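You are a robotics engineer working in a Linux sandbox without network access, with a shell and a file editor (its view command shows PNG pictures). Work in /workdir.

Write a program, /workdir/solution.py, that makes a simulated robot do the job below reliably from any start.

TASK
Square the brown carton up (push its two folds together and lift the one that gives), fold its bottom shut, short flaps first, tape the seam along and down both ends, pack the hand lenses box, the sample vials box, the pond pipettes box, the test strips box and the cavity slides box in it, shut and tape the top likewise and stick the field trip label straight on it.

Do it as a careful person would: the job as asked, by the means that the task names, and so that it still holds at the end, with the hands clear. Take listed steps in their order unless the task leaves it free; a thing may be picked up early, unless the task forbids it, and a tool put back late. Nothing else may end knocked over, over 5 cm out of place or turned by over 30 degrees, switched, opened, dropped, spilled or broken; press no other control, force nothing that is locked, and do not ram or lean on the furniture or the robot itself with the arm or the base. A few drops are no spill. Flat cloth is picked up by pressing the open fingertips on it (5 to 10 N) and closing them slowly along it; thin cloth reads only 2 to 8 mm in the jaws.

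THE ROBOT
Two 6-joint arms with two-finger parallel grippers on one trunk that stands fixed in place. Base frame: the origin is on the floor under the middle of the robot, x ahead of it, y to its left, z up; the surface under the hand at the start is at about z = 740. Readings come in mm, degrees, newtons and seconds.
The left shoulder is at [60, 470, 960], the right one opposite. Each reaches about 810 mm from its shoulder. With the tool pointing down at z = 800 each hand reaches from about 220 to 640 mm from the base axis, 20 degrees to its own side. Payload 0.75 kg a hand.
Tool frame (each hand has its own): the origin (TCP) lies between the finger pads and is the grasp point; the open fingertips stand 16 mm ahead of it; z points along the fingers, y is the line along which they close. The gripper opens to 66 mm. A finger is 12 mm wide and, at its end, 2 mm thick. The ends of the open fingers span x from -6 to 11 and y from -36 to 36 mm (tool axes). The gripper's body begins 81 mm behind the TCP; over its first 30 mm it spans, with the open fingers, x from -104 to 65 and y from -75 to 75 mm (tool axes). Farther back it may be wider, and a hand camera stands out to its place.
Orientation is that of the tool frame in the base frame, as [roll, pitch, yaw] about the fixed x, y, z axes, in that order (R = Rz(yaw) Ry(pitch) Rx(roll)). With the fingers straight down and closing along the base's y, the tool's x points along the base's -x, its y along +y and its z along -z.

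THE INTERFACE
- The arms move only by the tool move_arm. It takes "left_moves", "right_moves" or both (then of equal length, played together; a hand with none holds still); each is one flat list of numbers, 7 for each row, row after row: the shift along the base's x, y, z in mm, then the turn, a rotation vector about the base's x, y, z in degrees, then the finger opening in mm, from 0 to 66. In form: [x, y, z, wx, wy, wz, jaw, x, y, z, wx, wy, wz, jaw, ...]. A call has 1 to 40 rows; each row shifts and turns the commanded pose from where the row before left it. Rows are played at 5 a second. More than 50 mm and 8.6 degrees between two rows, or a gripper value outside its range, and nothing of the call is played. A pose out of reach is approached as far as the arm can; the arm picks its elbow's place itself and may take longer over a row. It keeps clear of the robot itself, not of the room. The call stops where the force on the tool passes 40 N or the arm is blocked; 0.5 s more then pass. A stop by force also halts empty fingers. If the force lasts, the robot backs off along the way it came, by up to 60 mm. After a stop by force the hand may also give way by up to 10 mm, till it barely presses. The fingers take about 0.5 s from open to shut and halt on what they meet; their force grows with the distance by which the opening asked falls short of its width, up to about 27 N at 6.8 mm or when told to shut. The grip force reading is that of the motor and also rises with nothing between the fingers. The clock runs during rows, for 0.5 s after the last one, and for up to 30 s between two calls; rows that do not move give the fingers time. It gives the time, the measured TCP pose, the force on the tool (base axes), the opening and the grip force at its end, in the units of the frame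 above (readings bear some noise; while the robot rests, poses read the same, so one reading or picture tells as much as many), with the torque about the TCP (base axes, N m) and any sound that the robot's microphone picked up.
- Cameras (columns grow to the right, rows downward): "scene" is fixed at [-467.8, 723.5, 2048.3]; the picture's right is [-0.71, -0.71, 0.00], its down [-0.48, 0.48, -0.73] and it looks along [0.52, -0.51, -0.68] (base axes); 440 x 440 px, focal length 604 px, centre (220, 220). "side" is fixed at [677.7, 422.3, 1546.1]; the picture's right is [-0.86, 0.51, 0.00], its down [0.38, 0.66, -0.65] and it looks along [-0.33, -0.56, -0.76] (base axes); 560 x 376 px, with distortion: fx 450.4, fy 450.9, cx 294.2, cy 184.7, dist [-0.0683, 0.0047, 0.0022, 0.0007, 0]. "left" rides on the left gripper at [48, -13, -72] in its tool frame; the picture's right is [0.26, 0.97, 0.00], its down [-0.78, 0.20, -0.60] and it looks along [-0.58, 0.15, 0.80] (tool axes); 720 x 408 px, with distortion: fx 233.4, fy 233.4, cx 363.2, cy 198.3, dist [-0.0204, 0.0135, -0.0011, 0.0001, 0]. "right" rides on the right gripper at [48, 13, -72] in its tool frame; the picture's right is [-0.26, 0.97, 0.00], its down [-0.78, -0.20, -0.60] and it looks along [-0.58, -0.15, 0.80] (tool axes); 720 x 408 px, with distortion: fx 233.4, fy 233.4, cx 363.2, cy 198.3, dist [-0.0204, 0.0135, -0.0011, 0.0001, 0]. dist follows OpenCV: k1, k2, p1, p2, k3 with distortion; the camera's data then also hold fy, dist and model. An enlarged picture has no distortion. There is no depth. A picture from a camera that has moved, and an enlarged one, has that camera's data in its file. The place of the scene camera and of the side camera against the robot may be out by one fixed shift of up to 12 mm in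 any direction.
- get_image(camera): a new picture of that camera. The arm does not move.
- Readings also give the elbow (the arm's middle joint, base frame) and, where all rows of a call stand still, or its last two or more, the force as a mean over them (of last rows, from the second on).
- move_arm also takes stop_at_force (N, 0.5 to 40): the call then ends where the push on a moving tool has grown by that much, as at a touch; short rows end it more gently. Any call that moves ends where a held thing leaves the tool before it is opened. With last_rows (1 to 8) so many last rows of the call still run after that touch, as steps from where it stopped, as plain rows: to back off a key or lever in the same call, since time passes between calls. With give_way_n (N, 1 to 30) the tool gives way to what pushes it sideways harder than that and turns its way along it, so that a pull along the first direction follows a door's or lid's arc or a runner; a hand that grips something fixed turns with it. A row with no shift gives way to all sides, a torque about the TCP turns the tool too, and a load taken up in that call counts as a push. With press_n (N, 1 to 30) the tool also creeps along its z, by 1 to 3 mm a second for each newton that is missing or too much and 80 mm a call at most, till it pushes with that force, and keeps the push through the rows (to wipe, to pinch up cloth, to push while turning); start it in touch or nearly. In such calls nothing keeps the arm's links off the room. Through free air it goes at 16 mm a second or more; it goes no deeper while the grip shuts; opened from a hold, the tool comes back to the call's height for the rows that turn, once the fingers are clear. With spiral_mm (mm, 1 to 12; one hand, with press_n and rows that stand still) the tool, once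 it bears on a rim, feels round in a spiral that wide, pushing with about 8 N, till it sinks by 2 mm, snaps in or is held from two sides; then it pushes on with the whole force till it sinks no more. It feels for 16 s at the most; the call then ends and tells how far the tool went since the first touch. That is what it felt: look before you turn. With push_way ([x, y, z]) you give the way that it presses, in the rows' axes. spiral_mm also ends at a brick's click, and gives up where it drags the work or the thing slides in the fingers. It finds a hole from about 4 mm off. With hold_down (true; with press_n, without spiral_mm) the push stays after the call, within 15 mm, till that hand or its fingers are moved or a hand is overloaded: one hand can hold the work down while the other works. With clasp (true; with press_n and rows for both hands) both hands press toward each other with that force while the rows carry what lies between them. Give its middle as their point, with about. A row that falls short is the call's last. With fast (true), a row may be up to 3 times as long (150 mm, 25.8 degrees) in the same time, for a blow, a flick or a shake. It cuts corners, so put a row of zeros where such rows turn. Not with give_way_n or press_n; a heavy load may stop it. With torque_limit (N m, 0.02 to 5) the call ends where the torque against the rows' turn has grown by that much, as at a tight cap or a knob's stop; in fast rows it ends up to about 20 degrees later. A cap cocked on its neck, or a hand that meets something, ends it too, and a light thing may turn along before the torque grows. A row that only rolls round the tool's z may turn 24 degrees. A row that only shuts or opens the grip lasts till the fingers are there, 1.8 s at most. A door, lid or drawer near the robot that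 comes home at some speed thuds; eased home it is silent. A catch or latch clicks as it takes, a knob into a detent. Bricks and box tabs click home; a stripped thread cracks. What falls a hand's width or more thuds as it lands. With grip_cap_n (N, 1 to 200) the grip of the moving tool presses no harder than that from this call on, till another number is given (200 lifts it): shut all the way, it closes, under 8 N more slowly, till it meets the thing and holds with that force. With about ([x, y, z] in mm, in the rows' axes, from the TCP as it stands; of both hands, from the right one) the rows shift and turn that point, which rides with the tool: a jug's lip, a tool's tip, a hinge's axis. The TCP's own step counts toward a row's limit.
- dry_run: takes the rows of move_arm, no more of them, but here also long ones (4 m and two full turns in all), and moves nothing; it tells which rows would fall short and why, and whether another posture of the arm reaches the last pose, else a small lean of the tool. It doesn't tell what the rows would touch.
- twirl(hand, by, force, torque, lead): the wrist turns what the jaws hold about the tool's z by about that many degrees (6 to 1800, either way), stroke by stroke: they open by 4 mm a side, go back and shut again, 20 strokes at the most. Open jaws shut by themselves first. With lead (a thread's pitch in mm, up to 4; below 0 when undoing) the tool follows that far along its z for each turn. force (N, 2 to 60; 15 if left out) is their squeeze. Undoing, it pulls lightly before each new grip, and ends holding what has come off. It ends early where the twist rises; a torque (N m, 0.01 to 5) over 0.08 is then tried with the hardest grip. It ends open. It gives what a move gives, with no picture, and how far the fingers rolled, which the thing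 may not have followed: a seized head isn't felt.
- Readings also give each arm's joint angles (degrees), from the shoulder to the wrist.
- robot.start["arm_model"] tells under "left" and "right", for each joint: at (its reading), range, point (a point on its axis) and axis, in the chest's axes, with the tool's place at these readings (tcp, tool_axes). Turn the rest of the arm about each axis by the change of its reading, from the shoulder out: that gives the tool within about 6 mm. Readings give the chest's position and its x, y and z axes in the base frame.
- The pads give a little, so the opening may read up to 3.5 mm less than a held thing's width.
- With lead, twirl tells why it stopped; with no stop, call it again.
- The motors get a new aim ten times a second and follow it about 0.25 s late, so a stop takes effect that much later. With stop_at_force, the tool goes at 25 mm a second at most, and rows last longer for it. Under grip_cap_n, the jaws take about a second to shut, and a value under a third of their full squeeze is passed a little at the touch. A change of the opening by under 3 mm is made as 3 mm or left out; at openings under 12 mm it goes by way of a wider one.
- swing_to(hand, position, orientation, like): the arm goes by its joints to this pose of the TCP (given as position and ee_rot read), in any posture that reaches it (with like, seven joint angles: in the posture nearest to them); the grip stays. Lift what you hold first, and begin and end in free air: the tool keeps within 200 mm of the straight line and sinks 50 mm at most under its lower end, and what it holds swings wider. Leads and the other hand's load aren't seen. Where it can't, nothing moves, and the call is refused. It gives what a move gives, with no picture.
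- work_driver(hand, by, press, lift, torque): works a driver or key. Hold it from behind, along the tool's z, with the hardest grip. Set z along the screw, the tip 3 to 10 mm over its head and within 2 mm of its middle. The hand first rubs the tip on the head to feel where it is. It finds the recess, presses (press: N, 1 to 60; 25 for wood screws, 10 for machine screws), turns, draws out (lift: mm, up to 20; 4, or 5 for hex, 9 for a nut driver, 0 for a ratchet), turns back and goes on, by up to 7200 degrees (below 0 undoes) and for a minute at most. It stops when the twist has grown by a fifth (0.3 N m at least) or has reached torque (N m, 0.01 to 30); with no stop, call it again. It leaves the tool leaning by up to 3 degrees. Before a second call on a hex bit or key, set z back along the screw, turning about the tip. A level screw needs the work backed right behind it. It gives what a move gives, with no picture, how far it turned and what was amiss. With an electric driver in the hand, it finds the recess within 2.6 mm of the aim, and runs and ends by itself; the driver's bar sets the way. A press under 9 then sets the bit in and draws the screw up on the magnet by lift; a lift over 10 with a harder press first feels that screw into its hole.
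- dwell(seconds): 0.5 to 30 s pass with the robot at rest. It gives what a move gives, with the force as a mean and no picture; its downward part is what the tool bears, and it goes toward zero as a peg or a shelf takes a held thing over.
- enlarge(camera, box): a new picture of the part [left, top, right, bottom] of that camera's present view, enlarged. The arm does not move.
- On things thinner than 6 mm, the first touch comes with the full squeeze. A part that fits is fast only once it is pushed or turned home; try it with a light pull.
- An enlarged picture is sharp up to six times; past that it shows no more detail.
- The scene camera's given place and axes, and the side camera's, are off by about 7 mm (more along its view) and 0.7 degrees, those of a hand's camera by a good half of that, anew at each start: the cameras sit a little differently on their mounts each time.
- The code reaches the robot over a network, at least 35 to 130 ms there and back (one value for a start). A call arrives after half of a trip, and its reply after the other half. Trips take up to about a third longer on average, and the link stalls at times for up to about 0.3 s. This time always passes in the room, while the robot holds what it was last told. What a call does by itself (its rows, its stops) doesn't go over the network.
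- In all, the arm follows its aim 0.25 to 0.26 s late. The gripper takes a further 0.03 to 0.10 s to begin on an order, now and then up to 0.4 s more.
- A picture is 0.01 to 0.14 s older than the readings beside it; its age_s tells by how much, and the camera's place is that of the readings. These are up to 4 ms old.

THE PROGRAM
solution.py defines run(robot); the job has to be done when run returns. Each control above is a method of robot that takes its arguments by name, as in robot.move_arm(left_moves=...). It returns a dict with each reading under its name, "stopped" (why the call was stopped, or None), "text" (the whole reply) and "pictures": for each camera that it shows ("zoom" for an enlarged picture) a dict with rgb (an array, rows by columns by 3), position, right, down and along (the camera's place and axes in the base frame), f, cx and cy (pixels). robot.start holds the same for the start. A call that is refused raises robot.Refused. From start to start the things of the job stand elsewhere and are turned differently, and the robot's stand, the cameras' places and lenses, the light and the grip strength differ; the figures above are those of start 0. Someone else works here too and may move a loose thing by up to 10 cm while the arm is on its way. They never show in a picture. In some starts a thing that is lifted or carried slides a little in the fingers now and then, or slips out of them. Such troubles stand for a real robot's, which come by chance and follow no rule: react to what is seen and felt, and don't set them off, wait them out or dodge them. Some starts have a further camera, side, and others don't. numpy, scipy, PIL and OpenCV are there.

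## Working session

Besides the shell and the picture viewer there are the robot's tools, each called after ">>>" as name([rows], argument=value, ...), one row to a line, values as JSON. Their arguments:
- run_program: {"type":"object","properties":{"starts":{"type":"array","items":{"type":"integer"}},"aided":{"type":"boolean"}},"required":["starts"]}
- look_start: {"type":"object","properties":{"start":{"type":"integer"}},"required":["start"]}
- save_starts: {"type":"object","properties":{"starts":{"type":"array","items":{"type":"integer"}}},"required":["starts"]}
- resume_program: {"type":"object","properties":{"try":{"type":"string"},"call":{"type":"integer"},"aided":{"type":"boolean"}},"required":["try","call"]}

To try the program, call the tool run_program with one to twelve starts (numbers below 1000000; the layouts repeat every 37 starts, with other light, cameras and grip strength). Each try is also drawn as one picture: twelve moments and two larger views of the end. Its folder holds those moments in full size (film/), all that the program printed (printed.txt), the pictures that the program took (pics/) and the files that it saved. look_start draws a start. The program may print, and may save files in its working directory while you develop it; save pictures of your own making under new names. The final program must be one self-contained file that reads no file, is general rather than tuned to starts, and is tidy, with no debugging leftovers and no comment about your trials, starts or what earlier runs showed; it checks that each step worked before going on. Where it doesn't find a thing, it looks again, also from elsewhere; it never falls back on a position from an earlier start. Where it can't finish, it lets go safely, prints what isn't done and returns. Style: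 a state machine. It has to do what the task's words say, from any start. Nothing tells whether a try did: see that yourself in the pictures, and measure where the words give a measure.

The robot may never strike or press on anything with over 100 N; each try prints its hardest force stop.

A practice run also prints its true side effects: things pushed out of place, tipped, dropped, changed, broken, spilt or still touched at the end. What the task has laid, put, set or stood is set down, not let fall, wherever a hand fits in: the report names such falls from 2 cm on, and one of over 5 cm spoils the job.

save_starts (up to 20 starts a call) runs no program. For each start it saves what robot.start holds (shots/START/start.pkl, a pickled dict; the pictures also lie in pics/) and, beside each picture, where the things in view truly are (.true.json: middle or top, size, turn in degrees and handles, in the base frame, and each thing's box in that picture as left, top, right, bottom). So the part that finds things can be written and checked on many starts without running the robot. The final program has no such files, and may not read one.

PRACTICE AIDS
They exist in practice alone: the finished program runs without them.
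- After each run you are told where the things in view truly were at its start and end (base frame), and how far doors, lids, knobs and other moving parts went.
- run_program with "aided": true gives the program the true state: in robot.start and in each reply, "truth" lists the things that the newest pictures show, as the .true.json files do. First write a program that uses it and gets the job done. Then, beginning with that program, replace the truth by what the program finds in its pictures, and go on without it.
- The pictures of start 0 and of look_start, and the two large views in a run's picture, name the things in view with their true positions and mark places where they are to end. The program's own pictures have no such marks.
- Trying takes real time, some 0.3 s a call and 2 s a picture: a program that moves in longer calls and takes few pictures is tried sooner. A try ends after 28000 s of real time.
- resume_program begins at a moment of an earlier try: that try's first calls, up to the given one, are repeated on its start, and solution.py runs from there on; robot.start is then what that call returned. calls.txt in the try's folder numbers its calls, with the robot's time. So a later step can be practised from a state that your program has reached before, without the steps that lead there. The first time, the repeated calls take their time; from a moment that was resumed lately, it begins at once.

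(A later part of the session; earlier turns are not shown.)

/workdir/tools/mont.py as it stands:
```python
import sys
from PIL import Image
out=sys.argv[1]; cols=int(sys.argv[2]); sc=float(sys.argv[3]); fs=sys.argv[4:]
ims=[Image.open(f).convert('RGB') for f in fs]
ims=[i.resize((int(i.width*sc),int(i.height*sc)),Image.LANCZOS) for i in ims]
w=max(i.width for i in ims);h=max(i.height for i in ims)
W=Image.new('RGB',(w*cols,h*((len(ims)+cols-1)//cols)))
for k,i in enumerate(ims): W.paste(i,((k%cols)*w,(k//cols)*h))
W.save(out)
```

```bash
cd /workdir && cat src/job.py
```

```text
class Job:
    """The states of the job; each returns the name of the next one."""

    def __init__(self, rig, eyes):
        self.rig, self.eyes = rig, eyes
        self.carton, self.boxes, self.gun, self.label = None, {}, None, None
        self.load = {hand: np.zeros((0, 3)) for hand in HANDS}
        self.in_hand = None

    # Moving about

    def things(self, *left_out):
        """The loose and fixed things of the room as obstacles."""
        blocks = FIXTURES + [block(T, -BOXES[name] / 2, BOXES[name] / 2)
                             for name, T in self.boxes.items() if name not in left_out]
        if self.carton and "carton" not in left_out:
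            blocks.append(self.carton.hull())
        if self.gun is not None and "gun" not in left_out:
            blocks += [block(self.gun, *part) for part in GUN_PARTS]
        if self.label is not None:
            blocks.append(block(self.label, (-62, -50, -80), (62, 96, 2)))
        return blocks

    def go(self, hand, joints, jaw=None, without=()):
        arm, other = self.rig.arms[hand], self.rig.arms["left" if hand == "right" else "right"]
        blocks = self.things(*without) + arm_blocks(other.hand, other.joints, other.width)
        on_tool = np.vstack([hand_skin(max(arm.width, jaw or 0)), self.load[hand]])
        why = self.rig.sweep(hand, find_way(hand, arm.goal_joints, joints, on_tool, blocks), jaw)
        if why:
            raise Trouble(f"the {hand} arm was held up on its way ({why})")

    def begin(self, hand, poses, jaw=None, without=()):
        """Brings a hand through free air to the first of these poses, in a posture that serves for all of them."""
        joints, spare = best_posture(hand, poses)
        if spare < -2:
            raise Trouble(f"the {hand} arm cannot reach {poses[0][:3, 3].round()}")
        self.go(hand, joints, jaw, without)

    def park(self, *hands):
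        for hand in hands:
            self.go(hand, PARKED[hand])

    # The flat carton

    def survey(self):
        self.eyes.calibrate()
        self.park(*HANDS)
        self.carton, self.boxes, self.gun, self.label = self.eyes.everything()
        return "open_carton"

    def open_carton(self):
        rig, F = self.rig, self.carton.foot
        left_end, right_end = -LONG / 2, LONG / 2 + SHORT
        arc = [raised_fold(F, a) for a in (0, 45, 90, 135)]
        self.begin("left", [chisel("left", F, left_end - 14, z) for z in (45, 0)], SHUT)
        self.begin("right", [chisel("right", F, right_end + 14, 45)] + arc, OPEN)
        rig.move(left=chisel("left", F, left_end - 14, 8), right=chisel("right", F, right_end + 14, 8), step=15)
        rig.move(left=chisel("left", F, left_end - 14, 0, -6 * Z), right=chisel("right", F, right_end + 14, 0, -6 * Z),
                 step=4, hold=1)
        tips = {"left": FINGERTIP, "right": FINGERTIP - Y * OPEN / 2}
        level = {hand: apply(rig.arms[hand].pose, tips[hand])[2] - MAT for hand in HANDS}
        log("level", level)
        FL, FR = shifted(F, Z * (level["left"] + DEV.get("zl", 1.5))), shifted(F, Z * (level["right"] + DEV.get("zr", 4.5)))

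        def span():
            return np.linalg.norm(np.subtract(*[apply(rig.arms[hand].pose, tips[hand]) for hand in HANDS]))

        rig.move(left=[chisel("left", FL, left_end - 12, 3), chisel("left", FL, left_end - 6, 0)],
                 right=[raised_fold(FR, 1, off=12), raised_fold(FR, 0, off=6)], step=4, hold=1)
        rig.settle(*HANDS, within=0.6)
        rig.move(left=chisel("left", FL, left_end + 1, 0, X * 6), right=raised_fold(FR, 0, 6, off=-1), step=3, hold=1)
        flat = span()
        rig.move(right=raised_fold(FR, 8, 8, off=-1), step=5)
        log("span", flat, span())
        rig.move(left=chisel("left", FL, left_end, 0, X * 20), right=raised_fold(FR, 12, 20), step=4, hold=1)
        log("span", span())
        rig.move(right=[raised_fold(FR, a, 20) for a in (20, 28)], step=8, hold=1)
        log("span", span())
        peek(self)
        if not 5 < flat - span() < 20:
            raise Trouble("the fold did not give")
        rig.move(left=[chisel("left", FL, left_end, 0, X * 12)] * 4,
                 right=[raised_fold(FR, a, 14) for a in (40, 55, 70, 84)], step=12)
        rig.move(right=raised_fold(FR, 86, 18, 5), step=6)
        peek(self)
        rig.move(left=[chisel("left", FL, left_end - 20, 5), chisel("left", FL, left_end - 120, 130)])
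        rig.move(right=[raised_fold(FR, a, push, 6) for a, push in ((95, 18), (105, 16), (120, 12), (134, 10))], step=12)
        peek(self)
        rig.move(right=[raised_fold(FR, a, off=off) for a, off in ((125, 0), (110, 0), (95, 0), (85, 8), (75, 70))], step=16)
        self.carton = self.eyes.carton(self.carton.but(opening=85, **dict(zip("xy", F[:2, 3]))))
        return "stand_bottom_up"

    def carry_carton(self, end, grip, dips, turn):
        """Clasps the carton by its end walls, turns it about its length and sets it down as `end`."""
        rig, A, B = self.rig, self.carton.pose, end.pose
        back = B @ pose(rot(X, -turn))
        way = [(A, dips[0]), (shifted(A, 12 * Z), dips[0])]
        for t in np.linspace(0, 1, 2 + abs(turn) // 22):
            C = blend(A, back, t) @ pose(rot(X, turn * t))
            lowest = apply(C @ inverse(A), self.carton.corners())[:, 2].min()
            way.append((shifted(C, Z * (MAT + (48 if turn else 14) - lowest)), dips[0] + (dips[1] - dips[0]) * t))
        way.append((shifted(B, 14 * Z), dips[1]))

        def both(*stops, **how):
            return {hand: [clasp(hand, C, grip, dip, **how) for C, dip in stops] for hand in HANDS}

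        for hand in HANDS:
            self.begin(hand, [clasp(hand, shifted(A, 25 * Z), grip, dips[0], off=50)] + both(*way)[hand], OPEN - 10 - abs(grip[1]) * 0.4)
        rig.move(**both(way[0], off=12), hold=1)
        rig.move(**both(way[0], force=12), step=4, hold=1)
        rig.move(**both(*way[1:], force=12), step=16)
        peek(self)
        rig.move(**both((shifted(B, Z), dips[1]), force=12), step=4, hold=1)
        rig.move(**both((shifted(B, Z), dips[1]), off=10), step=5)
        rig.move(**both((shifted(B, 25 * Z), dips[1]), off=55))
        self.carton = self.eyes.carton(end)

    def stand_bottom_up(self):
        self.carry_carton(self.carton.but(stance="bottom up", opening=90, **SITE), (0, 40, -1), (0, -12), -90)
        return "brace_carton"

    def brace_carton(self):
        """Creases one short flap inward, where it keeps the walls square."""
        rig, B = self.rig, self.carton.rim
        self.begin("right", [on_flap_top(B, 0, 120)] + [on_flap_top(B, a) for a in (0, 55)], OPEN)
        rig.move(right=on_flap_top(B, 0), step=16, hold=1)
        rig.grip("right", SHUT)
        site = self.carton.but(**SITE).rim @ pose(None, -X * LONG / 2) @ pose(rot(Z, -6)) @ pose(None, X * LONG / 2)
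        rig.move(right=[on_flap_top(blend(B, site, a / 55), a) for a in (10, 20, 30, 40, 48, 55, 55)], step=12, hold=1)
        B = site
        peek(self)
        rig.move(right=[on_flap_top(B, a) for a in (45, 35, 26)], step=12, hold=1)
        rig.grip("right", 24)
        rig.move(right=on_flap_top(B, 26, 120))
        self.carton = self.eyes.carton(self.carton.but(bottom=(0, 0, 0, 26)))
        return "fold_short_flaps"

    def turn_upright(self):
        self.park(*HANDS)
        self.clear(WORK_ZONE)
        self.carton = self.eyes.carton(self.carton)
        self.carry_carton(self.carton.but(stance="upright", **SITE), (14, 0, -1), (-12, 12), 180)
        return "splay_flaps"

    def splay_flaps(self):
        """Bends the top flaps outward, two at a time, so that the hand fits between them."""
        rig = self.rig
        for sides, farthest in ((("left", "right"), (66, 66)), (("near", "far"), (80, 92))):
            B = self.carton.rim

            def both(angles, lift=0.0, force=0.0):
                return {hand: [in_flap(B, side, min(a, most), force * (a > 0), lift) for a in angles]
                        for hand, side, most in zip(HANDS, sides, farthest)}

            arc = np.linspace(-28, max(farthest), 11)
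            for hand in HANDS:
                self.begin(hand, both([-28], 60)[hand] + both(arc)[hand], SHUT)
            rig.move(**both(arc, force=4), step=12, hold=2)
            peek(self)
            rig.move(**both([60, 45, 30]), step=15)
            rig.move(**both([20], 70))
            rest = -0.6 * (np.array(farthest) - 12)
            self.carton.flaps["top"][[3, 1] if "left" in sides else [2, 0]] = rest
            self.carton = self.eyes.carton(self.carton)
        return "pack_boxes"

    # The boxes

    def plan_carry(self, hand, name, places, upright=False):
        """A grip on the box that serves where it lies and at one of the places, or None."""
        T, others, fingers = self.boxes[name], self.things(name), hand_skin(OPEN)
        for grab, held in box_grips(BOXES[name], upright):
            pick = T @ grab
            if best_posture(hand, [shifted(pick, 60 * Z), pick])[1] < 3 or clearance(apply(pick, fingers), others) < 3:
                continue
            for place in places:
                put = place @ held
                if upright:
                    if put[:3, 0] @ X < 0:
                        return grab, held, place
                elif best_posture(hand, [shifted(put, 60 * Z), put])[1] > 3 and clearance(apply(put, fingers), others) > 6:
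                    return grab, held, place
        return None

    def carry_box(self, hand, name, plan, over=60.0):
        """Takes a box and sets it down at the planned place."""
        rig, (grab, held, place), size = self.rig, plan, BOXES[name]
        pick = self.boxes[name] @ grab
        self.begin(hand, [shifted(pick, 60 * Z), pick], OPEN)
        self.boxes[name] = self.eyes.box(name, self.boxes[name], hand)
        pick = self.boxes[name] @ grab
        rig.move(**{hand: shifted(pick, 22 * Z)}, step=20)
        rig.settle(hand, tries=1, within=2.0)
        rig.move(**{hand: pick}, step=10, hold=1)
        width = rig.grip(hand, SHUT, rows=6, grip_cap_n=BOX_GRIP_N)
        log("   width", name, width, rig.arms[hand].squeeze)
        if abs(width - size[1]) > 5:
            raise Trouble(f"the {name} box is not in the jaws")
        rig.move(**{hand: [shifted(pick, 12 * Z), shifted(self.boxes.pop(name) @ held, 60 * Z)]}, step=15)
        self.load[hand] = apply(inverse(held), skin(-size / 2, size / 2))
        put = place @ held
        self.begin(hand, [shifted(put, over * Z), put])
        rig.move(**{hand: shifted(put, 40 * Z)}, step=20, hold=1)
        rig.settle(hand, tries=1, within=1.5)
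        rig.move(**{hand: [shifted(put, 10 * Z), shifted(put, -2 * Z)]}, step=8, hold=1)
        log("   put", apply(inverse(put), rig.arms[hand].pose[:3, 3]))
        rig.grip(hand, min(size[1] + 9, OPEN), grip_cap_n=FULL_GRIP_N)
        rig.move(**{hand: [shifted(put, 25 * Z), shifted(put, over * Z)]}, step=20)
        self.boxes[name], self.load[hand] = place, np.zeros((0, 3))

    def shift_box(self, name, places):
        for hand in HANDS:
            plan = self.plan_carry(hand, name, places)
            if plan:
                if hand == "right":
                    self.park("left")
                self.carry_box(hand, name, plan)
                return
        raise Trouble(f"no hand can take the {name} box")

    def clear(self, zone, but=None):
        """Moves the boxes that lie in a zone to free places on the left."""
        for name in [name for name in self.boxes if name != but]:
            size = BOXES[name]
            if clearance(apply(self.boxes[name], skin(-size / 2, size / 2)), [zone]) < 0:
                spots = [vec(x, y, TABLE + size[2] / 2) for y in range(190, 431, 40) for x in range(260, 541, 40)]
                places = [pose(rot(Z, bearing("left", at)), at) for at in spots]
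                points, others = skin(-size / 2 + (0, 0, size[2]), size / 2), self.things(name)[1:]
                self.shift_box(name, [T for T in places if clearance(apply(T, points), others) > 35])

    def pack_boxes(self):
        name = next((name for name in BOXES if name in self.boxes), None)
        if name is None:
            self.park(*HANDS)
            return "fold_short_flaps"
        place = packed(self.carton.rim, name)
        plan = self.plan_carry("right", name, [place, place @ pose(rot(Z, 180))], upright=True)
        if plan:
            self.park("left")
            self.carry_box("right", name, plan, over=125.0)
            del self.boxes[name]
            peek(self, 330)
            self.carton = self.eyes.carton(self.carton)
        else:
            self.clear(block(pose(None, RELAY), (-58, -70, -10), (58, 70, 50)), but=name)
            self.shift_box(name, [pose(rot(Z, yaw), RELAY + Z * BOXES[name][2] / 2) for yaw in (80, -100, 110, -70, 50, -130)])
        return "pack_boxes"

    # Shutting the upper end

    @property
    def end(self):
        return "top" if self.carton.stance == "upright" else "bottom"

    def fold_short_flaps(self):
        rig, B = self.rig, self.carton.rim
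        left, right = self.carton.flaps[self.end][[3, 1]]
        shares = np.linspace(0, 1, 10)
        lefts = [on_left_flap(B, a, force=np.interp(a - left, [0, 20], [0, 5])) for a in left + shares * (93 - left)]
        rights = [on_right_flap(B, a, force=np.interp(a - right, [0, 20], [0, 4.5])) for a in right + shares * (93 - right)]
        above = shifted(on_right_flap(B, right, 14), 50 * Z)
        self.begin("left", [on_left_flap(B, left, 45)] + lefts, 30.0)
        self.begin("right", [above] + rights + [wedge(B, OPEN / 2, -26)], OPEN)
        rig.move(left=on_left_flap(B, left, 6), right=on_right_flap(B, right, 6), step=15, hold=1)
        rig.settle(*HANDS)

        rig.move(left=lefts[:5], right=rights[:5], step=9, hold=1)
        peek(self)
        rig.move(left=lefts[5:], right=rights[5:], step=9, hold=1)
        peek(self)
        rig.move(right=[wedge(B, 42, -8, -5 * Z), wedge(B, OPEN / 2, -16, -5 * Z), wedge(B, OPEN / 2, -26, -6 * Z)], step=5, hold=1)
        log("tip", apply(inverse(B) @ rig.right.pose, FINGERTIP))
        peek(self)
        rig.move(left=[on_left_flap(B, 85, 10), shifted(on_left_flap(B, 60, 50), 40 * Z)], step=15)
        self.carton = self.eyes.carton(self.carton.but(**{self.end: self.carton.flaps[self.end] * (1, 0, 1, 0) + (0, 90, 0, 90)}))
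        return "fold_long_flaps"

    def long_flaps(self):
        """The angles of the near and the far long flap at the upper end."""
        return self.carton.flaps[self.end][[2, 0] if self.end == "top" else [0, 2]]

    def fold_long_flaps(self):
        rig, B = self.rig, self.carton.rim
        near, far = self.long_flaps()
        self.begin("left", [shifted(on_near_flap(B, near, 25), 60 * Z)] + [on_near_flap(B, a) for a in (near, 45, 90)], SHUT)
        rig.move(left=on_near_flap(B, near, 10))
        rig.move(left=[on_near_flap(B, a, force=4.5) for a in np.linspace(near, 90, 8)], step=10, hold=1)
        peek(self)
        rig.move(right=wedge(B, OPEN / 2, -18), jaw={"right": 15}, step=3)
        rig.move(right=wedge(B, OPEN / 2, 100))
        self.begin("right", [on_far_flap(B, far, 150, 65)] + [on_far_flap(B, a) for a in (far, 30, 78)], 50.0)
        rig.move(right=[on_far_flap(B, far, 125), on_far_flap(B, far)], step=20, hold=1)
        rig.grip("right", SHUT)
        rig.move(right=[on_far_flap(B, a) for a in np.linspace(far, 78, 8)[1:]], step=10, hold=1)
        peek(self)
        rig.move(left=shifted(rig.left.pose, 60 * Z))
        self.carton = self.carton.but(**{self.end: (60, 88, 60, 88)})
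        self.begin("left", [holding_down(B, 12, z) for z in (60, 0)])
        rig.move(left=holding_down(B, 12, 12, -4 * Z), step=10)
        rig.grip("right", 10)
        rig.move(right=on_far_flap(B, 78, 150), step=10)
        rig.move(left=holding_down(B, 12, 0, -12 * Z), right=shifted(on_far_flap(B, 78, 170), 90 * Z), step=20, hold=1)
        self.carton = self.eyes.carton(self.carton.but(**{self.end: (90, 90, 90, 90)}))
        return "fetch_gun"

    # The tape

    def fetch_gun(self):
        rig, G = self.rig, self.gun
        low = lifting_gun(G, 0)
        self.begin("right", [shifted(low, 110 * Z), low, lifting_gun(G, 60)], 45.0)
        rig.move(right=[shifted(low, 40 * Z), shifted(low, 2 * Z)], step=20, hold=1)
        if abs(rig.grip("right", SHUT) - 21.6) > 3:
            raise Trouble("the gun's handle is not in the jaws")
        high = shifted(lifting_gun(G, 60), 110 * Z)
        rig.move(right=[lifting_gun(G, a) for a in (10, 20, 30, 40, 50, 60)] + [high], step=20)
        self.gun_home, self.gun = G, None
        pinch = apply(high, PINCH) - 60 * G[:3, 0]

        def tilted(angle):
            return placed(rot(G[:3, 1], -angle) @ high[:3, :3], PINCH, pinch)

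        for tilt in (32, 38, 44, 50):
            rig.move(right=tilted(tilt), turn=3, hold=3)
            self.in_hand = self.eyes.gun_in_hand()
            if swing_of(self.in_hand) > 11:
                break
        rig.move(right=tilted(swing_of(self.in_hand)), turn=3)
        self.load["right"] = apply(self.in_hand, GUN_SKIN)
        return "tape_seam"

    def tape_seam(self):
        rig, B = self.rig, self.carton.rim
        end, top = LONG / 2 + CARD + ROLLER_RADIUS, CARD / 2 + ROLLER_RADIUS

        def gun(u, z, rake, push=0.0, way=0.0):
            """The roller at (u, z), pushing toward the right turned down by `way` degrees."""
            return carrying_gun(gun_on_seam(B, u, z, rake), self.in_hand, B[:3, :3] @ rot(Y, way) @ X * push)

        def roll(*stops, step=8):
            rig.move(right=[gun(*stop) for stop in stops], step=step, turn=4, hold=1)
            log(stops[-1], end=""); self.eyes.gun_in_hand(B)

        P = DEV.get("push", 3.7)

        aside = 25 * B[:3, 1]
        rig.move(right=[shifted(gun(190, 55, 62), aside), shifted(gun(0, 70, 55), aside), shifted(gun(-90, 60, 55), aside),
                        gun(-end - 25, 25, 64), gun(-end - 22, -20, 78)], step=24, turn=4, hold=1)
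        self.in_hand = self.eyes.gun_in_hand(B)
        roll((-end - 8, -46, 83), step=10)
        rig.move(left=holding_down(B, 12, 0, vec(-2, 0, -19)))
        roll((-end, -46, 83, 6), step=3)
        roll((-end, -22, 81, 6), (-end, -4, 78, 6))
        low = np.clip(-4 - apply(inverse(B) @ rig.right.pose @ self.in_hand, GUN_ROLLER)[2], -3, 8)
        log("low", low)
        roll((-118, 5 + low, 77, 5, 15), (-113, 9 + low, 77, 4, 30), (-108, 13 + low, 76, P, 40), (-102, top + low, 76, P, 55),
             (-92, top + low / 2, 75, 5, 70), (-86, top, 75, 6, 85), step=4)
        peek(self)
        rig.move(left=[holding_down(B, 12, 0, -3 * Z), holding_down(B, 12, 20), holding_down(B, -48, 25), holding_down(B, -48, 0, -12 * Z)], step=12, hold=1)
        roll((-40, top, 58, 6, 90), (30, top, 36, 6, 90), (90, top, 14, 6, 90), step=12)
        roll((104, top, 12, 3.5, 90), (118, 9, 12, 2.5, 90), (126, 0, 12), (126, -10, 12), step=4)
        B = shifted(B, -6 * B[:3, 1])
        roll((end, -13, 12, 4.5, 180), step=4)
        roll((end, -25, 16, 4.5, 180), (end, -50, 25, 4.5, 180))
        roll((end, -52, 45, 4.5, 180), (end, -54, 54, 4.5, 180), (end + 2, -54, 62, 4.5, 180))
        roll((end + 30, -50, 60), (end + 60, 20, 70), step=15)
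        rig.move(left=[holding_down(B, -48, 0, -3 * Z), holding_down(B, -48, 60)])
        peek(self, 330)
        return "put_gun_back"

    def put_gun_back(self):
        rig, G = self.rig, self.gun_home

        def lowering(angle, lift=0.0):
            T = lifting_gun(G, angle)
            tilt = rot(G[:3, 1], -angle * 0.5)
            return placed(tilt @ T[:3, :3], PINCH, apply(T, PINCH) + Z * lift)

        self.begin("right", [lowering(62, 70), lowering(62), lowering(0)])
        self.eyes.gun_in_hand()
        rig.move(right=[lowering(a, 4) for a in (62, 50, 40, 30, 20, 10, 0)], step=16, hold=1)
        rig.grip("right", 45)
        rig.move(right=lowering(0, 110))
        self.gun, self.load["right"] = G, np.zeros((0, 3))
        inspect(self)
        return "turn_upright" if self.end == "bottom" else "stick_label"

    def run(self, state="survey"):
        while state:
            mark(self, state)
            state = getattr(self, state)()
```

```bash
cd /workdir && cat src/dev.py src/dev2.py; cat tools/mk.sh tools/last.sh
```

```text
import os,pickle,time,json,sys
np.set_printoptions(precision=1,suppress=True,linewidth=220)
LOG=open('log.txt','w',buffering=1)
def log(*a,**k): print(*a,file=LOG,**k)
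def things(r):
    t=r['truth']
    if isinstance(t,dict): t=t['things']
    return {x['name'].replace('brown carton ',''):x for x in t}
class DevRig(Rig):
    quiet=False
    def __init__(s,robot):
        robot.start.setdefault('pictures',{}); super().__init__(robot); s.sizes.update(left=(720,408),right=(720,408),scene=(440,440),side=(560,376)); s.n=0; s.truth=things(robot.start) if robot.start.get('truth') else {}
        s.cams={c:View(p) for c,p in robot.start.get('pictures',{}).items() if c in('scene','side')}; s.jlog=[]
    def call(s,name,**k):
        s.n+=1; r=super().call(name,**k); s.reply=r
        if r.get('truth'): s.truth.update(things(r)); s.fresh=things(r)
        if name in('move_arm','swing_to'):
            hs=[h for h in HANDS if h+'_moves' in k or k.get('hand')==h]
            extra=[f'{a}={v}' for a,v in r.items() if not a.startswith(('left_','right_','chest','text','time_s','pictures','stopped','truth')) and 'joints allow' not in a and 'stops so far' not in a]
            for h in hs: s.jlog.append((h,s.arms[h].sent.copy(),s.arms[h].read_joints.copy(),s.arms[h].force.copy(),np.array(r[h+'_torque']))); pickle.dump(s.jlog,open('jlog.pkl','wb'))
            if not s.quiet or r['stopped'] or extra: log(s.n,'t%.0f'%r['time_s'],*[f"{h[0]} p{a.pose[:3,3]} e{a.pose[:3,3]-a.goal[:3,3]} F{a.force.round()} w{a.width}" for h in hs for a in [s.arms[h]]],r['stopped'] or '',*extra)
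            if r['stopped'] and 'stop_at_force' not in k and not DEV.get('goon'): raise Trouble('dev: stopped')
        return r
    def look(s,hand,box=None):
        v=super().look(hand,box); v.n=s.n; v.truth=dict(getattr(s,'fresh',{})); v.cam=hand
        d=dict(v.__dict__); pickle.dump(d,open(f'pics/v{s.n:04d}.pkl','wb')); os.makedirs('show',exist_ok=True); cv2.imwrite(f'show/{s.n:04d}_{hand}.png',v.rgb[...,::-1]); return v
    def zoom(s,cam,P,size):
        c=s.cams[cam]; u,v=c.project(P); h=size/2*c.f/np.linalg.norm(np.array(P)-c.eye)
        return s.look(cam,[max(0,u-h),max(0,v-h),min(c.width,u+h),min(c.height,v+h)])
    def view(s,P,size=450,cams=('scene','side')):
        T={}
        for c in cams:
            if c in s.cams: s.zoom(c,P,size); T.update(getattr(s,'fresh',{}))
        s.state(T)
    def state(s,t):
        ab=lambda k:''.join(w[0].upper() if w!='bottom' else 'b' for w in k.split()[:2]).replace('T','t').replace('W','w')
        log('   TRUTH',{k:(t[k]['centre'],t[k].get('yaw'),t[k].get('tilt')) for k in ('brown carton','red tape gun') if k in t},' '.join(f"{ab(k)}={v['now']:.0f}" for k,v in sorted(t.items()) if 'now' in v))
    def save(s,/,**extra):
        pickle.dump(dict(arms={h:dict(a.__dict__) for h,a in s.arms.items()},n=s.n,cams={c:dict(v.__dict__) for c,v in s.cams.items()},truth=s.truth,extra=extra),open(f'state_{s.n}.pkl','wb')); log('SAVED',s.n)
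    def load(s,run,n):
        d=pickle.load(open(f'/workdir/runs/{run}/state_{n}.pkl','rb')); s.n=d['n']; s.truth=d['truth']
        for h in HANDS: s.arms[h].__dict__.update(d['arms'][h])
        s.cams={c:asview(v) for c,v in d['cams'].items()}
        return d['extra']
def asview(d):
    v=View.__new__(View); v.__dict__.update(d); return v
def up(h,T): return postures(h,T)[0]


def closeup(g,h,P,size):
    v=g.look(h); u,w=v.project(P); r=max(size/2*v.f/np.linalg.norm(np.array(P)-v.eye),20)
    return g.look(h,[max(0,u-r*1.5),max(0,w-r),min(v.width,u+r*1.5),min(v.height,w+r)])
def camat(h,eye,yaw,dip,roll=0):
    T=aimed((0,0,0),yaw,dip,roll); return shifted(T,np.array(eye)-T[:3,:3]@vec(48,13*SIDE[h],-72))
def held(R,point,at): return pose(R,np.asarray(at,float)-R@np.asarray(point,float))
SURVEY={'right':[[-18,-9,112,-1,82,-8],[1,2,95,-4,85,-59],[35,-1,111,-37,36,-90],[50,10,95,-45,80,-45],[44,-21,140,-5,26,8],[37,-15,110,-2,81,27],[47,26,63,3,100,18],[47,29,64,0,87,107],[33,14,97,37,71,70],[10,7,101,50,81,85]],
'left':[[61,41,41,0,86,1],[47,35,52,4,96,57],[50,-2,98,-3,80,41],[70,5,105,-45,70,-8],[54,6,102,-19,44,-85],[19,2,96,-9,79,-110],[29,3,90,-3,91,-31],[21,10,98,51,100,2],[41,10,99,23,67,-32],[35,28,64,30,100,-11]]}
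def sweep2(g,ends):
    starts={h:g.arms[h].goal_joints for h in ends}; n=1
    for h,q in ends.items():
        P=[forward(h,p)[0] for p in np.linspace(starts[h],q,13)]
        n=max(n,12*(np.array([gap(a,b) for a,b in zip(P,P[1:])])/(38,6.5)).max(),np.abs(q-starts[h]).max()/9)
    g.drive({h:list(np.linspace(starts[h],q,int(np.ceil(n))+1)[1:]) for h,q in ends.items()},1)
class TrueEyes:
    def __init__(s,rig): s.rig=rig
    def calibrate(s):
        g=s.rig; views=[]
        if 'loaded' in DEV: return
        for k in range(10):
            sweep2(g,{h:vec(*SURVEY[h][k]) for h in HANDS}); views+=[g.look(h) for h in HANDS]
        r=calibrate(g,views); log('cal',len(r),np.median(r),(r<1).mean()); os.system('rm -rf show')
    def see(s,P,size=500,show=True):
        g=s.rig; T={}
        for c in g.cams:
            if show and (c=='side' or 'side' not in g.cams): g.zoom(c,P,size)
            else: g.call('enlarge',camera=c,box=[0,0,g.cams[c].width,g.cams[c].height])
            T.update(g.fresh)
        return T
    def everything(s):
        s.see(vec(400,-100,750),900); T=s.rig.truth; P=lambda t:pose(rot(Z,t['yaw']),t['centre'])
        return s.carton(Carton('lying',350,-200,-90,2)),{k:P(T[k+' box']) for k in BOXES},P(T['red tape gun']),P(T['field trip label'])
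    def carton(s,guess):
        T=s.see(guess.pose[:3,3]); s.rig.state(T)
        from scipy.optimize import least_squares
        fl={e:[T.get(f'{k} {e} flap',{}).get('now',a) for k,a in zip(SIDES,guess.flaps[e])] for e in ('bottom','top')}
        op=[T[k+' wall']['now'] if k!='back' else 180-T[k+' wall']['now'] for k in SIDES[1:] if k+' wall' in T]
        c=guess.but(opening=np.mean(op) if op else guess.opening,**fl)
        def miss(p):
            r=[]
            for k,(W,lo,hi) in c.but(x=p[0],y=p[1],yaw=p[2]).panels().items():
                n='brown carton' if k=='front' else k+' wall' if isinstance(k,str) else f'{k[0]} {k[1]} flap'
                if n in T: r.append(apply(W,(np.array(lo)+hi)/2)-T[n]['centre'])
            return np.ravel(r)
        f=least_squares(miss,[c.x,c.y,c.yaw]); c=c.but(x=f.x[0],y=f.x[1],yaw=f.x[2])
        log('   CARTON',c.stance,f.x,'open %.1f'%c.opening,'res',np.abs(f.fun.reshape(-1,3)).max(0),'dz %.1f'%-f.fun[2::3].mean())
        if np.abs(f.fun).max()>25: raise Trouble('dev: carton not as expected')
        return c
    def box(s,name,guess,hand):
        g=s.rig; g.look(hand); t=g.fresh.get(name+' box')
        if not t: log('box unseen',name); return guess
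        log('   box',name,t['centre'],t['yaw'],t.get('tilt'),'was',guess[:3,3])
        return pose(rot(Z,yaw_of(guess)+wrap(t['yaw']-yaw_of(guess),180)),t['centre'])
    def gun_in_hand(s,B=None):
        g=s.rig
        for c in g.cams:
            g.call('enlarge',camera=c,box=[0,0,g.cams[c].width,g.cams[c].height])
            if 'red tape gun' in g.fresh: break
        else: log('gun unseen'); return gun_in_hand(9)
        t=g.fresh['red tape gun']; I=inverse(g.right.pose); c=apply(I,t['centre']); h=apply(I,t['handles'][0]); d=c-h
        sw=np.degrees(np.arctan2(d[0],d[2])); p=np.degrees(np.arcsin(d[1]/np.linalg.norm(d)))-10.4
        H=pose(gun_in_hand(sw,p)[:3,:3],c); r=apply(g.right.pose@H,GUN_ROLLER)
        log('   gun pivot',apply(H,GUN_GRIP+(0,0,-12)),'swing %.1f pitch %.1f w %.1f'%(sw,p,g.right.width),'roller',r if B is None else apply(inverse(B),r),'carton',g.fresh.get('brown carton',{}).get('centre'))
        return H@pose(None,GUN_GRIP)@pose(rot(Z,-p))@pose(None,-GUN_GRIP)
DEV={}
def peek(job,size=450):
    if DEV.get('peek',1): job.rig.state(job.eyes.see(job.carton.pose[:3,3]+30*Z,size))
def inspect(job):
    g=job.rig; B=job.carton.rim
    job.begin('right',[B@placed(aimed(180,42),(48,13,-72),(270,0,40))],OPEN)
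    v=g.look('right'); u,w=v.project(apply(B,(109,0,-15))); log(u,w)
    if v.sees(vec(u,w)): g.look('right',[u-130,w-90,u+130,w+90])
class Stop(BaseException): pass
def mark(job,state):
    log('==',state,job.rig.n)
    if job.rig.n!=DEV.get('loaded'): job.rig.save(state=state,job={k:v for k,v in job.__dict__.items() if k not in('rig','eyes','carton')},carton=job.carton and dict(job.carton.__dict__))
    if state==DEV.get('stop') and job.rig.n!=DEV.get('loaded') or not hasattr(job,state): raise Stop
def start(robot,run=None,n=None,state=None,quiet=True,eyes=None,**dev):
    DEV.update(dev); g=DevRig(robot); g.quiet=quiet; job=Job(g,(eyes or TrueEyes)(g))
    if run:
        e=g.load(run,n); DEV['loaded']=n; job.__dict__.update(e.get('job',{})); state=state or e.get('state')
        if e.get('carton'): job.carton=Carton.__new__(Carton); job.carton.__dict__.update(e['carton'])
    return job,state or 'survey'
def play(job,state):
    try: job.run(state)
    except Stop: pass
    except Trouble as t: log('TROUBLE',t); peek(job)
#!/bin/bash
# build dev solution.py: mk.sh 'python args for start()'  or  mk.sh exp/X.py
cd /workdir; cat src/head.py src/kin.py src/rig.py src/view.py src/room.py src/model.py src/moves.py src/dev.py src/job.py src/dev2.py > solution.py
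if [ -f "$1" ]; then cat "$1" >> solution.py; else printf 'def run(robot):\n    play(*start(robot,%s))\n' "$1" >> solution.py; fi
python3 -c "import ast;ast.parse(open('solution.py').read())"
#!/bin/bash
# show log + montage of the latest run: last.sh cols scale [pattern]
cd /workdir; d=${RUN:+runs/$RUN}; d=${d:-$(ls -d runs/* | sort -V | tail -1)}; echo $d; cat $d/log.txt | sed 's/np.float64//g; s/gun pivot \[[^]]*\]//; s/brown carton/C/g; s/red tape gun/G/' | grep -v ^SAVED | cut -c1-260; grep -A40 Traceback $d/printed.txt | tail -5
python3 tools/mont.py tmp/a.png ${1:-4} ${2:-0.7} $(ls $d/show/*.png | grep -E "${3:-.}")
```

```bash
cd /workdir && cat src/view.py tools/fake.py tools/off.py tools/lay.py; ls exp tools; ls runs | tail -5; du -sh runs
```

```text
class View:
    """A picture and the place of its camera."""

    def __init__(self, picture, arm=None):
        self.rgb = np.ascontiguousarray(picture["rgb"])
        self.height, self.width = self.rgb.shape[:2]
        self.f, self.centre = float(picture["f"]), vec(picture["cx"], picture["cy"])
        self.dist = np.array(picture.get("dist", np.zeros(5)), float)
        axes = np.column_stack([picture["right"], picture["down"], picture["along"]])
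        self.place = pose(Rotation.from_matrix(axes).as_matrix(), picture["position"])
        self.hand = arm.hand if arm else None
        if arm:
            self.read_joints, self.jaw = arm.read_joints.copy(), arm.width
            self.on_tool = inverse(arm.read) @ self.place
            self.correct(arm.offsets, arm.mount)

    def correct(self, offsets, mount):
        self.tool = forward(self.hand, self.read_joints + offsets)[0]
        self.place = self.tool @ self.on_tool @ mount

    @property
    def eye(self):
        return self.place[:3, 3]

    def project(self, points):
        """Pixels of these points; those behind the camera land far outside the picture."""
        c = (np.asarray(points, float) - self.eye) @ self.place[:3, :3]
        n = c[..., :2] / np.maximum(c[..., 2:], 1.0)
        u, v = n[..., 0], n[..., 1]
        r = np.minimum(u * u + v * v, 6.0)
        k1, k2, p1, p2 = self.dist[:4]
        g = 1 + k1 * r + k2 * r * r
        n = np.stack([u * g + 2 * p1 * u * v + p2 * (r + 2 * u * u), v * g + p1 * (r + 2 * v * v) + 2 * p2 * u * v], -1)
        return np.where(c[..., 2:] > 1.0, n * self.f + self.centre - PIXEL_MIDDLE, -1e4)

    def local_rays(self, pixels):
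        n = (np.asarray(pixels, float).reshape(-1, 2) + PIXEL_MIDDLE - self.centre) / self.f
        n = cv2.undistortPoints(n[:, None], np.eye(3), self.dist)[:, 0]
        rays = np.column_stack([n, np.ones(len(n))])
        return rays / np.linalg.norm(rays, axis=1, keepdims=True)

    def rays(self, pixels):
        return self.local_rays(pixels) @ self.place[:3, :3].T

    def at_height(self, pixels, z):
        rays = self.rays(pixels)
        return self.eye + rays * ((z - self.eye[2]) / rays[:, 2])[:, None]

    def sees(self, pixels, border=1):
        u, v = pixels[..., 0], pixels[..., 1]
        return (u >= border) & (v >= border) & (u <= self.width - 1 - border) & (v <= self.height - 1 - border)


PIXEL_MIDDLE = 0.5


def sample(image, pixels):
    """Bilinear values of an image at an array of pixels."""
    flat = np.asarray(pixels, np.float32).reshape(-1, 2)
    padded = np.zeros((-(-len(flat) // 1024) * 1024 or 1024, 2), np.float32)
    padded[:len(flat)] = flat
    grid = padded.reshape(-1, 1024, 2)
    values = cv2.remap(image, grid[..., 0], grid[..., 1], cv2.INTER_LINEAR, borderMode=cv2.BORDER_REPLICATE)
    return values.reshape(-1, *image.shape[2:])[:len(flat)].reshape(*np.shape(pixels)[:-1], *image.shape[2:])


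def match_views(views):
    """Rays of the same spots in pairs of hand pictures: the two views' numbers and the two rays."""
    sift = cv2.SIFT_create(1500, contrastThreshold=0.015)
    spots = []
    for view in views:
        own = [v.rgb.mean(2) for v in views if v.hand == view.hand]
        fingers = (np.percentile(own, 85, axis=0) < 125).astype(np.uint8)
        free = 255 * (1 - cv2.dilate(fingers, np.ones((15, 15), np.uint8)))
        points, looks = sift.detectAndCompute(cv2.cvtColor(view.rgb, cv2.COLOR_RGB2GRAY), free)
        if len(points) < 12:
            spots.append(None)
            continue
        spots.append((view.local_rays([p.pt for p in points]), np.sqrt(looks / looks.sum(1, keepdims=True))))
    pairs = []
    for i, j in itertools.combinations(range(len(views)), 2):
        if spots[i] is None or spots[j] is None:
            continue
        likeness = spots[i][1] @ spots[j][1].T
        rows, best = np.arange(len(likeness)), likeness.argmax(1)
        second, first = np.partition(likeness, -2, axis=1)[:, -2:].T
        keep = (1 - first < 0.64 * (1 - second)) & (likeness.argmax(0)[best] == rows)
        a, b = spots[i][0][keep], spots[j][0][best[keep]]
        across = np.cross(a @ views[i].place[:3, :3].T, b @ views[j].place[:3, :3].T)
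        keep = np.abs(across @ unit(views[i].eye - views[j].eye)) < 0.2
        a, b = a[keep], b[keep]
        if len(a) < 12:
            continue
        _, keep = cv2.findEssentialMat(a[:, :2] / a[:, 2:], b[:, :2] / b[:, 2:], np.eye(3), cv2.RANSAC, 0.999, 1 / 233)
        if keep is not None and keep.sum() >= 12:
            keep = np.flatnonzero(keep)[:120]
            pairs.append((np.full(len(keep), i), np.full(len(keep), j), a[keep], b[keep]))
    if not pairs:
        raise Trouble("the hand cameras show nothing to calibrate on")
    return [np.concatenate(part) for part in zip(*pairs)]


def calibrate(rig, views):
    """Finds each arm's joint offsets and camera mount, as those that make its pictures agree."""
    first, second, rays_a, rays_b = match_views(views)
    spread = np.tile([2, 0.6, 0.6, 3, 3, 3, 0.3, 0.3, 0.3, 3, 3, 3], 2)

    def adopt(p):
        for arm, values in zip(rig.arms.values(), p.reshape(2, 12)):
            arm.offsets, arm.mount = values[:6].copy(), pose(from_rotvec(values[6:9]), values[9:])
        for view in views:
            view.correct(rig.arms[view.hand].offsets, rig.arms[view.hand].mount)

    def misses(p):
        adopt(p)
        places = np.array([view.place for view in views])
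        a = np.einsum("nij,nj->ni", places[first, :3, :3], rays_a)
        b = np.einsum("nij,nj->ni", places[second, :3, :3], rays_b)
        base = places[first, :3, 3] - places[second, :3, 3]
        ca, cb = np.cross(base, a), np.cross(base, b)
        return views[0].f * (ca * b).sum(1) / np.sqrt((ca * ca).sum(1) + (cb * cb).sum(1))

    p = np.zeros(24)
    for scale in (20, 10, 10, 5, 3, 2, 1, 1, 0.6, 0.6, 0.5):
        r = misses(p)
        weight = (1 + (r / scale) ** 2) ** -0.75 / max(scale, 1.5)
        J = np.column_stack([(misses(p + d) - r) / 1e-3 * weight for d in np.eye(24) * 1e-3])
        p -= np.linalg.solve(J.T @ J + np.diag(spread ** -2.0), J.T @ (r * weight) + p / spread ** 2)
    return np.abs(misses(p))
# offline dry run of the job with perfect tracking: fake.py START [state]
import sys,os,pickle,json,glob
sys.path.insert(0,'/workdir/tools'); from lay import truth
os.chdir('/tmp')
for _f in ['head','kin','rig','view','room','model','moves','dev','job','dev2']: exec(compile(open(f'/workdir/src/{_f}.py').read(),f'/workdir/src/{_f}.py','exec'))
log=print; GIVE=GIVE*0; FRICTION=FRICTION*0
class Fake:
    def __init__(s):
        s.q={h:PARKED[h].copy() for h in HANDS}; s.T={h:forward(h,s.q[h])[0] for h in HANDS}; s.jaw={h:66 for h in HANDS}; s.t=0; s.start=s.reply(); s.reset()
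    def reset(s): s.m={h:(99,999) for h in HANDS}
    def reply(s):
        r={'stopped':None,'time_s':s.t,'pictures':{}}
        for h in HANDS:
            q=s.q[h]+sag(h,s.q[h]); T=forward(h,q)[0]
            r.update({h+'_ee_rot':Rotation.from_matrix(T[:3,:3]).as_euler('xyz',degrees=True),h+'_position':T[:3,3],h+'_joint angles':np.insert(q,2,0),h+'_force':np.zeros(3),h+'_grip_width':max(s.jaw[h],getattr(s,'w',21.6)),h+'_gripper_force':0})
        return r
    def move_arm(s,**k):
        for h in HANDS:
            R=np.reshape(k.get(h+'_moves',[]),(-1,7))
            for r in R:
                assert np.linalg.norm(r[:3])<=50 and np.linalg.norm(r[3:6])<=8.6,r
                s.T[h]=pose(from_rotvec(r[3:6])@s.T[h][:3,:3],s.T[h][:3,3]+r[:3]); s.q[h]=nearest_posture(h,s.T[h],s.q[h]); s.jaw[h]=r[6]
                s.m[h]=np.minimum(s.m[h],(joint_margin(s.q[h]),clearance(apply(s.T[h],HAND_SKIN),JOB.things('carton'))))
        s.t+=.2*max(len(k.get(h+'_moves',[]))/7 for h in HANDS)+.6
        return s.reply()
class FakeEyes:
    def calibrate(s): pass
    def everything(s):
        T=truth(START); P=lambda t:pose(rot(Z,t['yaw']),t['centre']); c=T['brown carton']; p=apply(P(c),(70,0,0))
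        return Carton('lying',*p[:2],c['yaw'],2),{k:P(T[k+' box']) for k in BOXES if k+' box' in T},pose(rot(Z,10),(439,-519 if START==8 else -580,769)),P(T['field trip label'])
    def carton(s,g): return g
    def box(s,name,g,hand): ROB.w=BOXES[name][1]; return g
    def gun_in_hand(s,*a): return gun_in_hand(9)
    def __getattr__(s,n): return lambda g=None,*a,**k:g
def peek(*a): pass
inspect=peek
def mark(job,state):
    print('   ',{h:np.round(m) for h,m in ROB.m.items()},'t%.0f'%ROB.t); ROB.reset(); print('==',state)
    ROB.w=21.6
    if not hasattr(job,state): raise Stop
if __name__=='__main__':
    START=int(sys.argv[1]); ROB=Fake(); JOB=Job(Rig(ROB),FakeEyes()); DEV['fake']=1
    try: JOB.run()
    except Stop: pass
import os
_c=os.getcwd(); os.chdir('/tmp')
for _f in ['head','kin','rig','room','model','moves']: exec(compile(open(f'/workdir/src/{_f}.py').read(),f'/workdir/src/{_f}.py','exec'))
os.chdir(_c)
np.set_printoptions(precision=0,suppress=True,linewidth=200)
def show(n,h,P,blocks=FIXTURES):
    q,m=best_posture(h,P)
    if q is None: print(n,'unreach'); return
    tr=follow(h,P,q); c=min(clearance(apply(T,HAND_SKIN),blocks) for T in P)
    print(n,'m %.0f clr %.0f'%(m,c),np.min(tr,0),np.max(tr,0))
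import json,pickle,glob,numpy as np,cv2
def truth(s):
    T={}
    for f in glob.glob(f'/workdir/shots/{s}/pics/*.true.json'):
        for t in json.load(open(f))['things']: T[t['name']]=t
    return T
def ortho(p,z=740,x0=100,x1=900,y0=-850,y1=500,s=2.5):
    ys,xs=np.meshgrid(np.arange(y1,y0,-s),np.arange(x1,x0,-s))
    d=np.stack([xs,ys,np.full_like(xs,z)],-1)-p['position']
    a=d@p['along'];u=d@p['right']/a;v=d@p['down']/a
    if p.get('dist') is not None:
        k=p['dist'];r=u*u+v*v;g=1+k[0]*r+k[1]*r*r;u,v=u*g,v*g
    return cv2.remap(p['rgb'],(p['cx']+p['f']*u).astype('f'),(p['cy']+p['f']*v).astype('f'),cv2.INTER_LINEAR)
if __name__=='__main__':
    import sys
    ims=[]
    for s in map(int,sys.argv[1:]):
        st=pickle.load(open(f'/workdir/shots/{s}/start.pkl','rb'))
        a=ortho(st['pictures']['scene'],s=3.5);b=ortho(st['pictures']['side'],s=3.5)
        im=np.maximum(a,b)
        for x in range(200,900,100): cv2.line(im,(0,int((900-x)/3.5)),(6,int((900-x)/3.5)),(255,0,0))
        for y in range(-800,500,100): cv2.line(im,(int((500-y)/3.5),0),(int((500-y)/3.5),14 if y==0 else 6),(255,0,0))
        cv2.putText(im,str(s),(10,30),0,.8,(255,0,0),2);ims.append(im)
    while len(ims)%4: ims.append(ims[0]*0)
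    cv2.imwrite('/workdir/tmp/a.png',np.vstack([np.hstack(ims[i:i+4]) for i in range(0,len(ims),4)])[...,::-1])
exp:
cal.py
clasp.py
e1.py
e10.py
e11.py
e12.py
e13.py
e14.py
e15.py
e16.py
e17.py
e18.py
e19.py
e2.py
e20.py
e21.py
e22.py
e23.py
e24.py
e25.py
e26.py
e27.py
e28.py
e29.py
e3.py
e30.py
e31.py
e32.py
e33.py
e34.py
e35.py
e36.py
e37.py
e4.py
e5.py
e6.py
e7.py
e8.py
e9.py
f1.py
f10.py
f11.py
gun.py
survey.py

tools:
calba.py
caldirect.py
calfit.py
calmodel.py
fake.py
last.sh
lay.py
lib.py
mk.sh
mont.py
off.py
orth.py
plan.py
summ.py
072_start8
073_start8
074_start8
075_start8
076_start8
1.2G	runs
```

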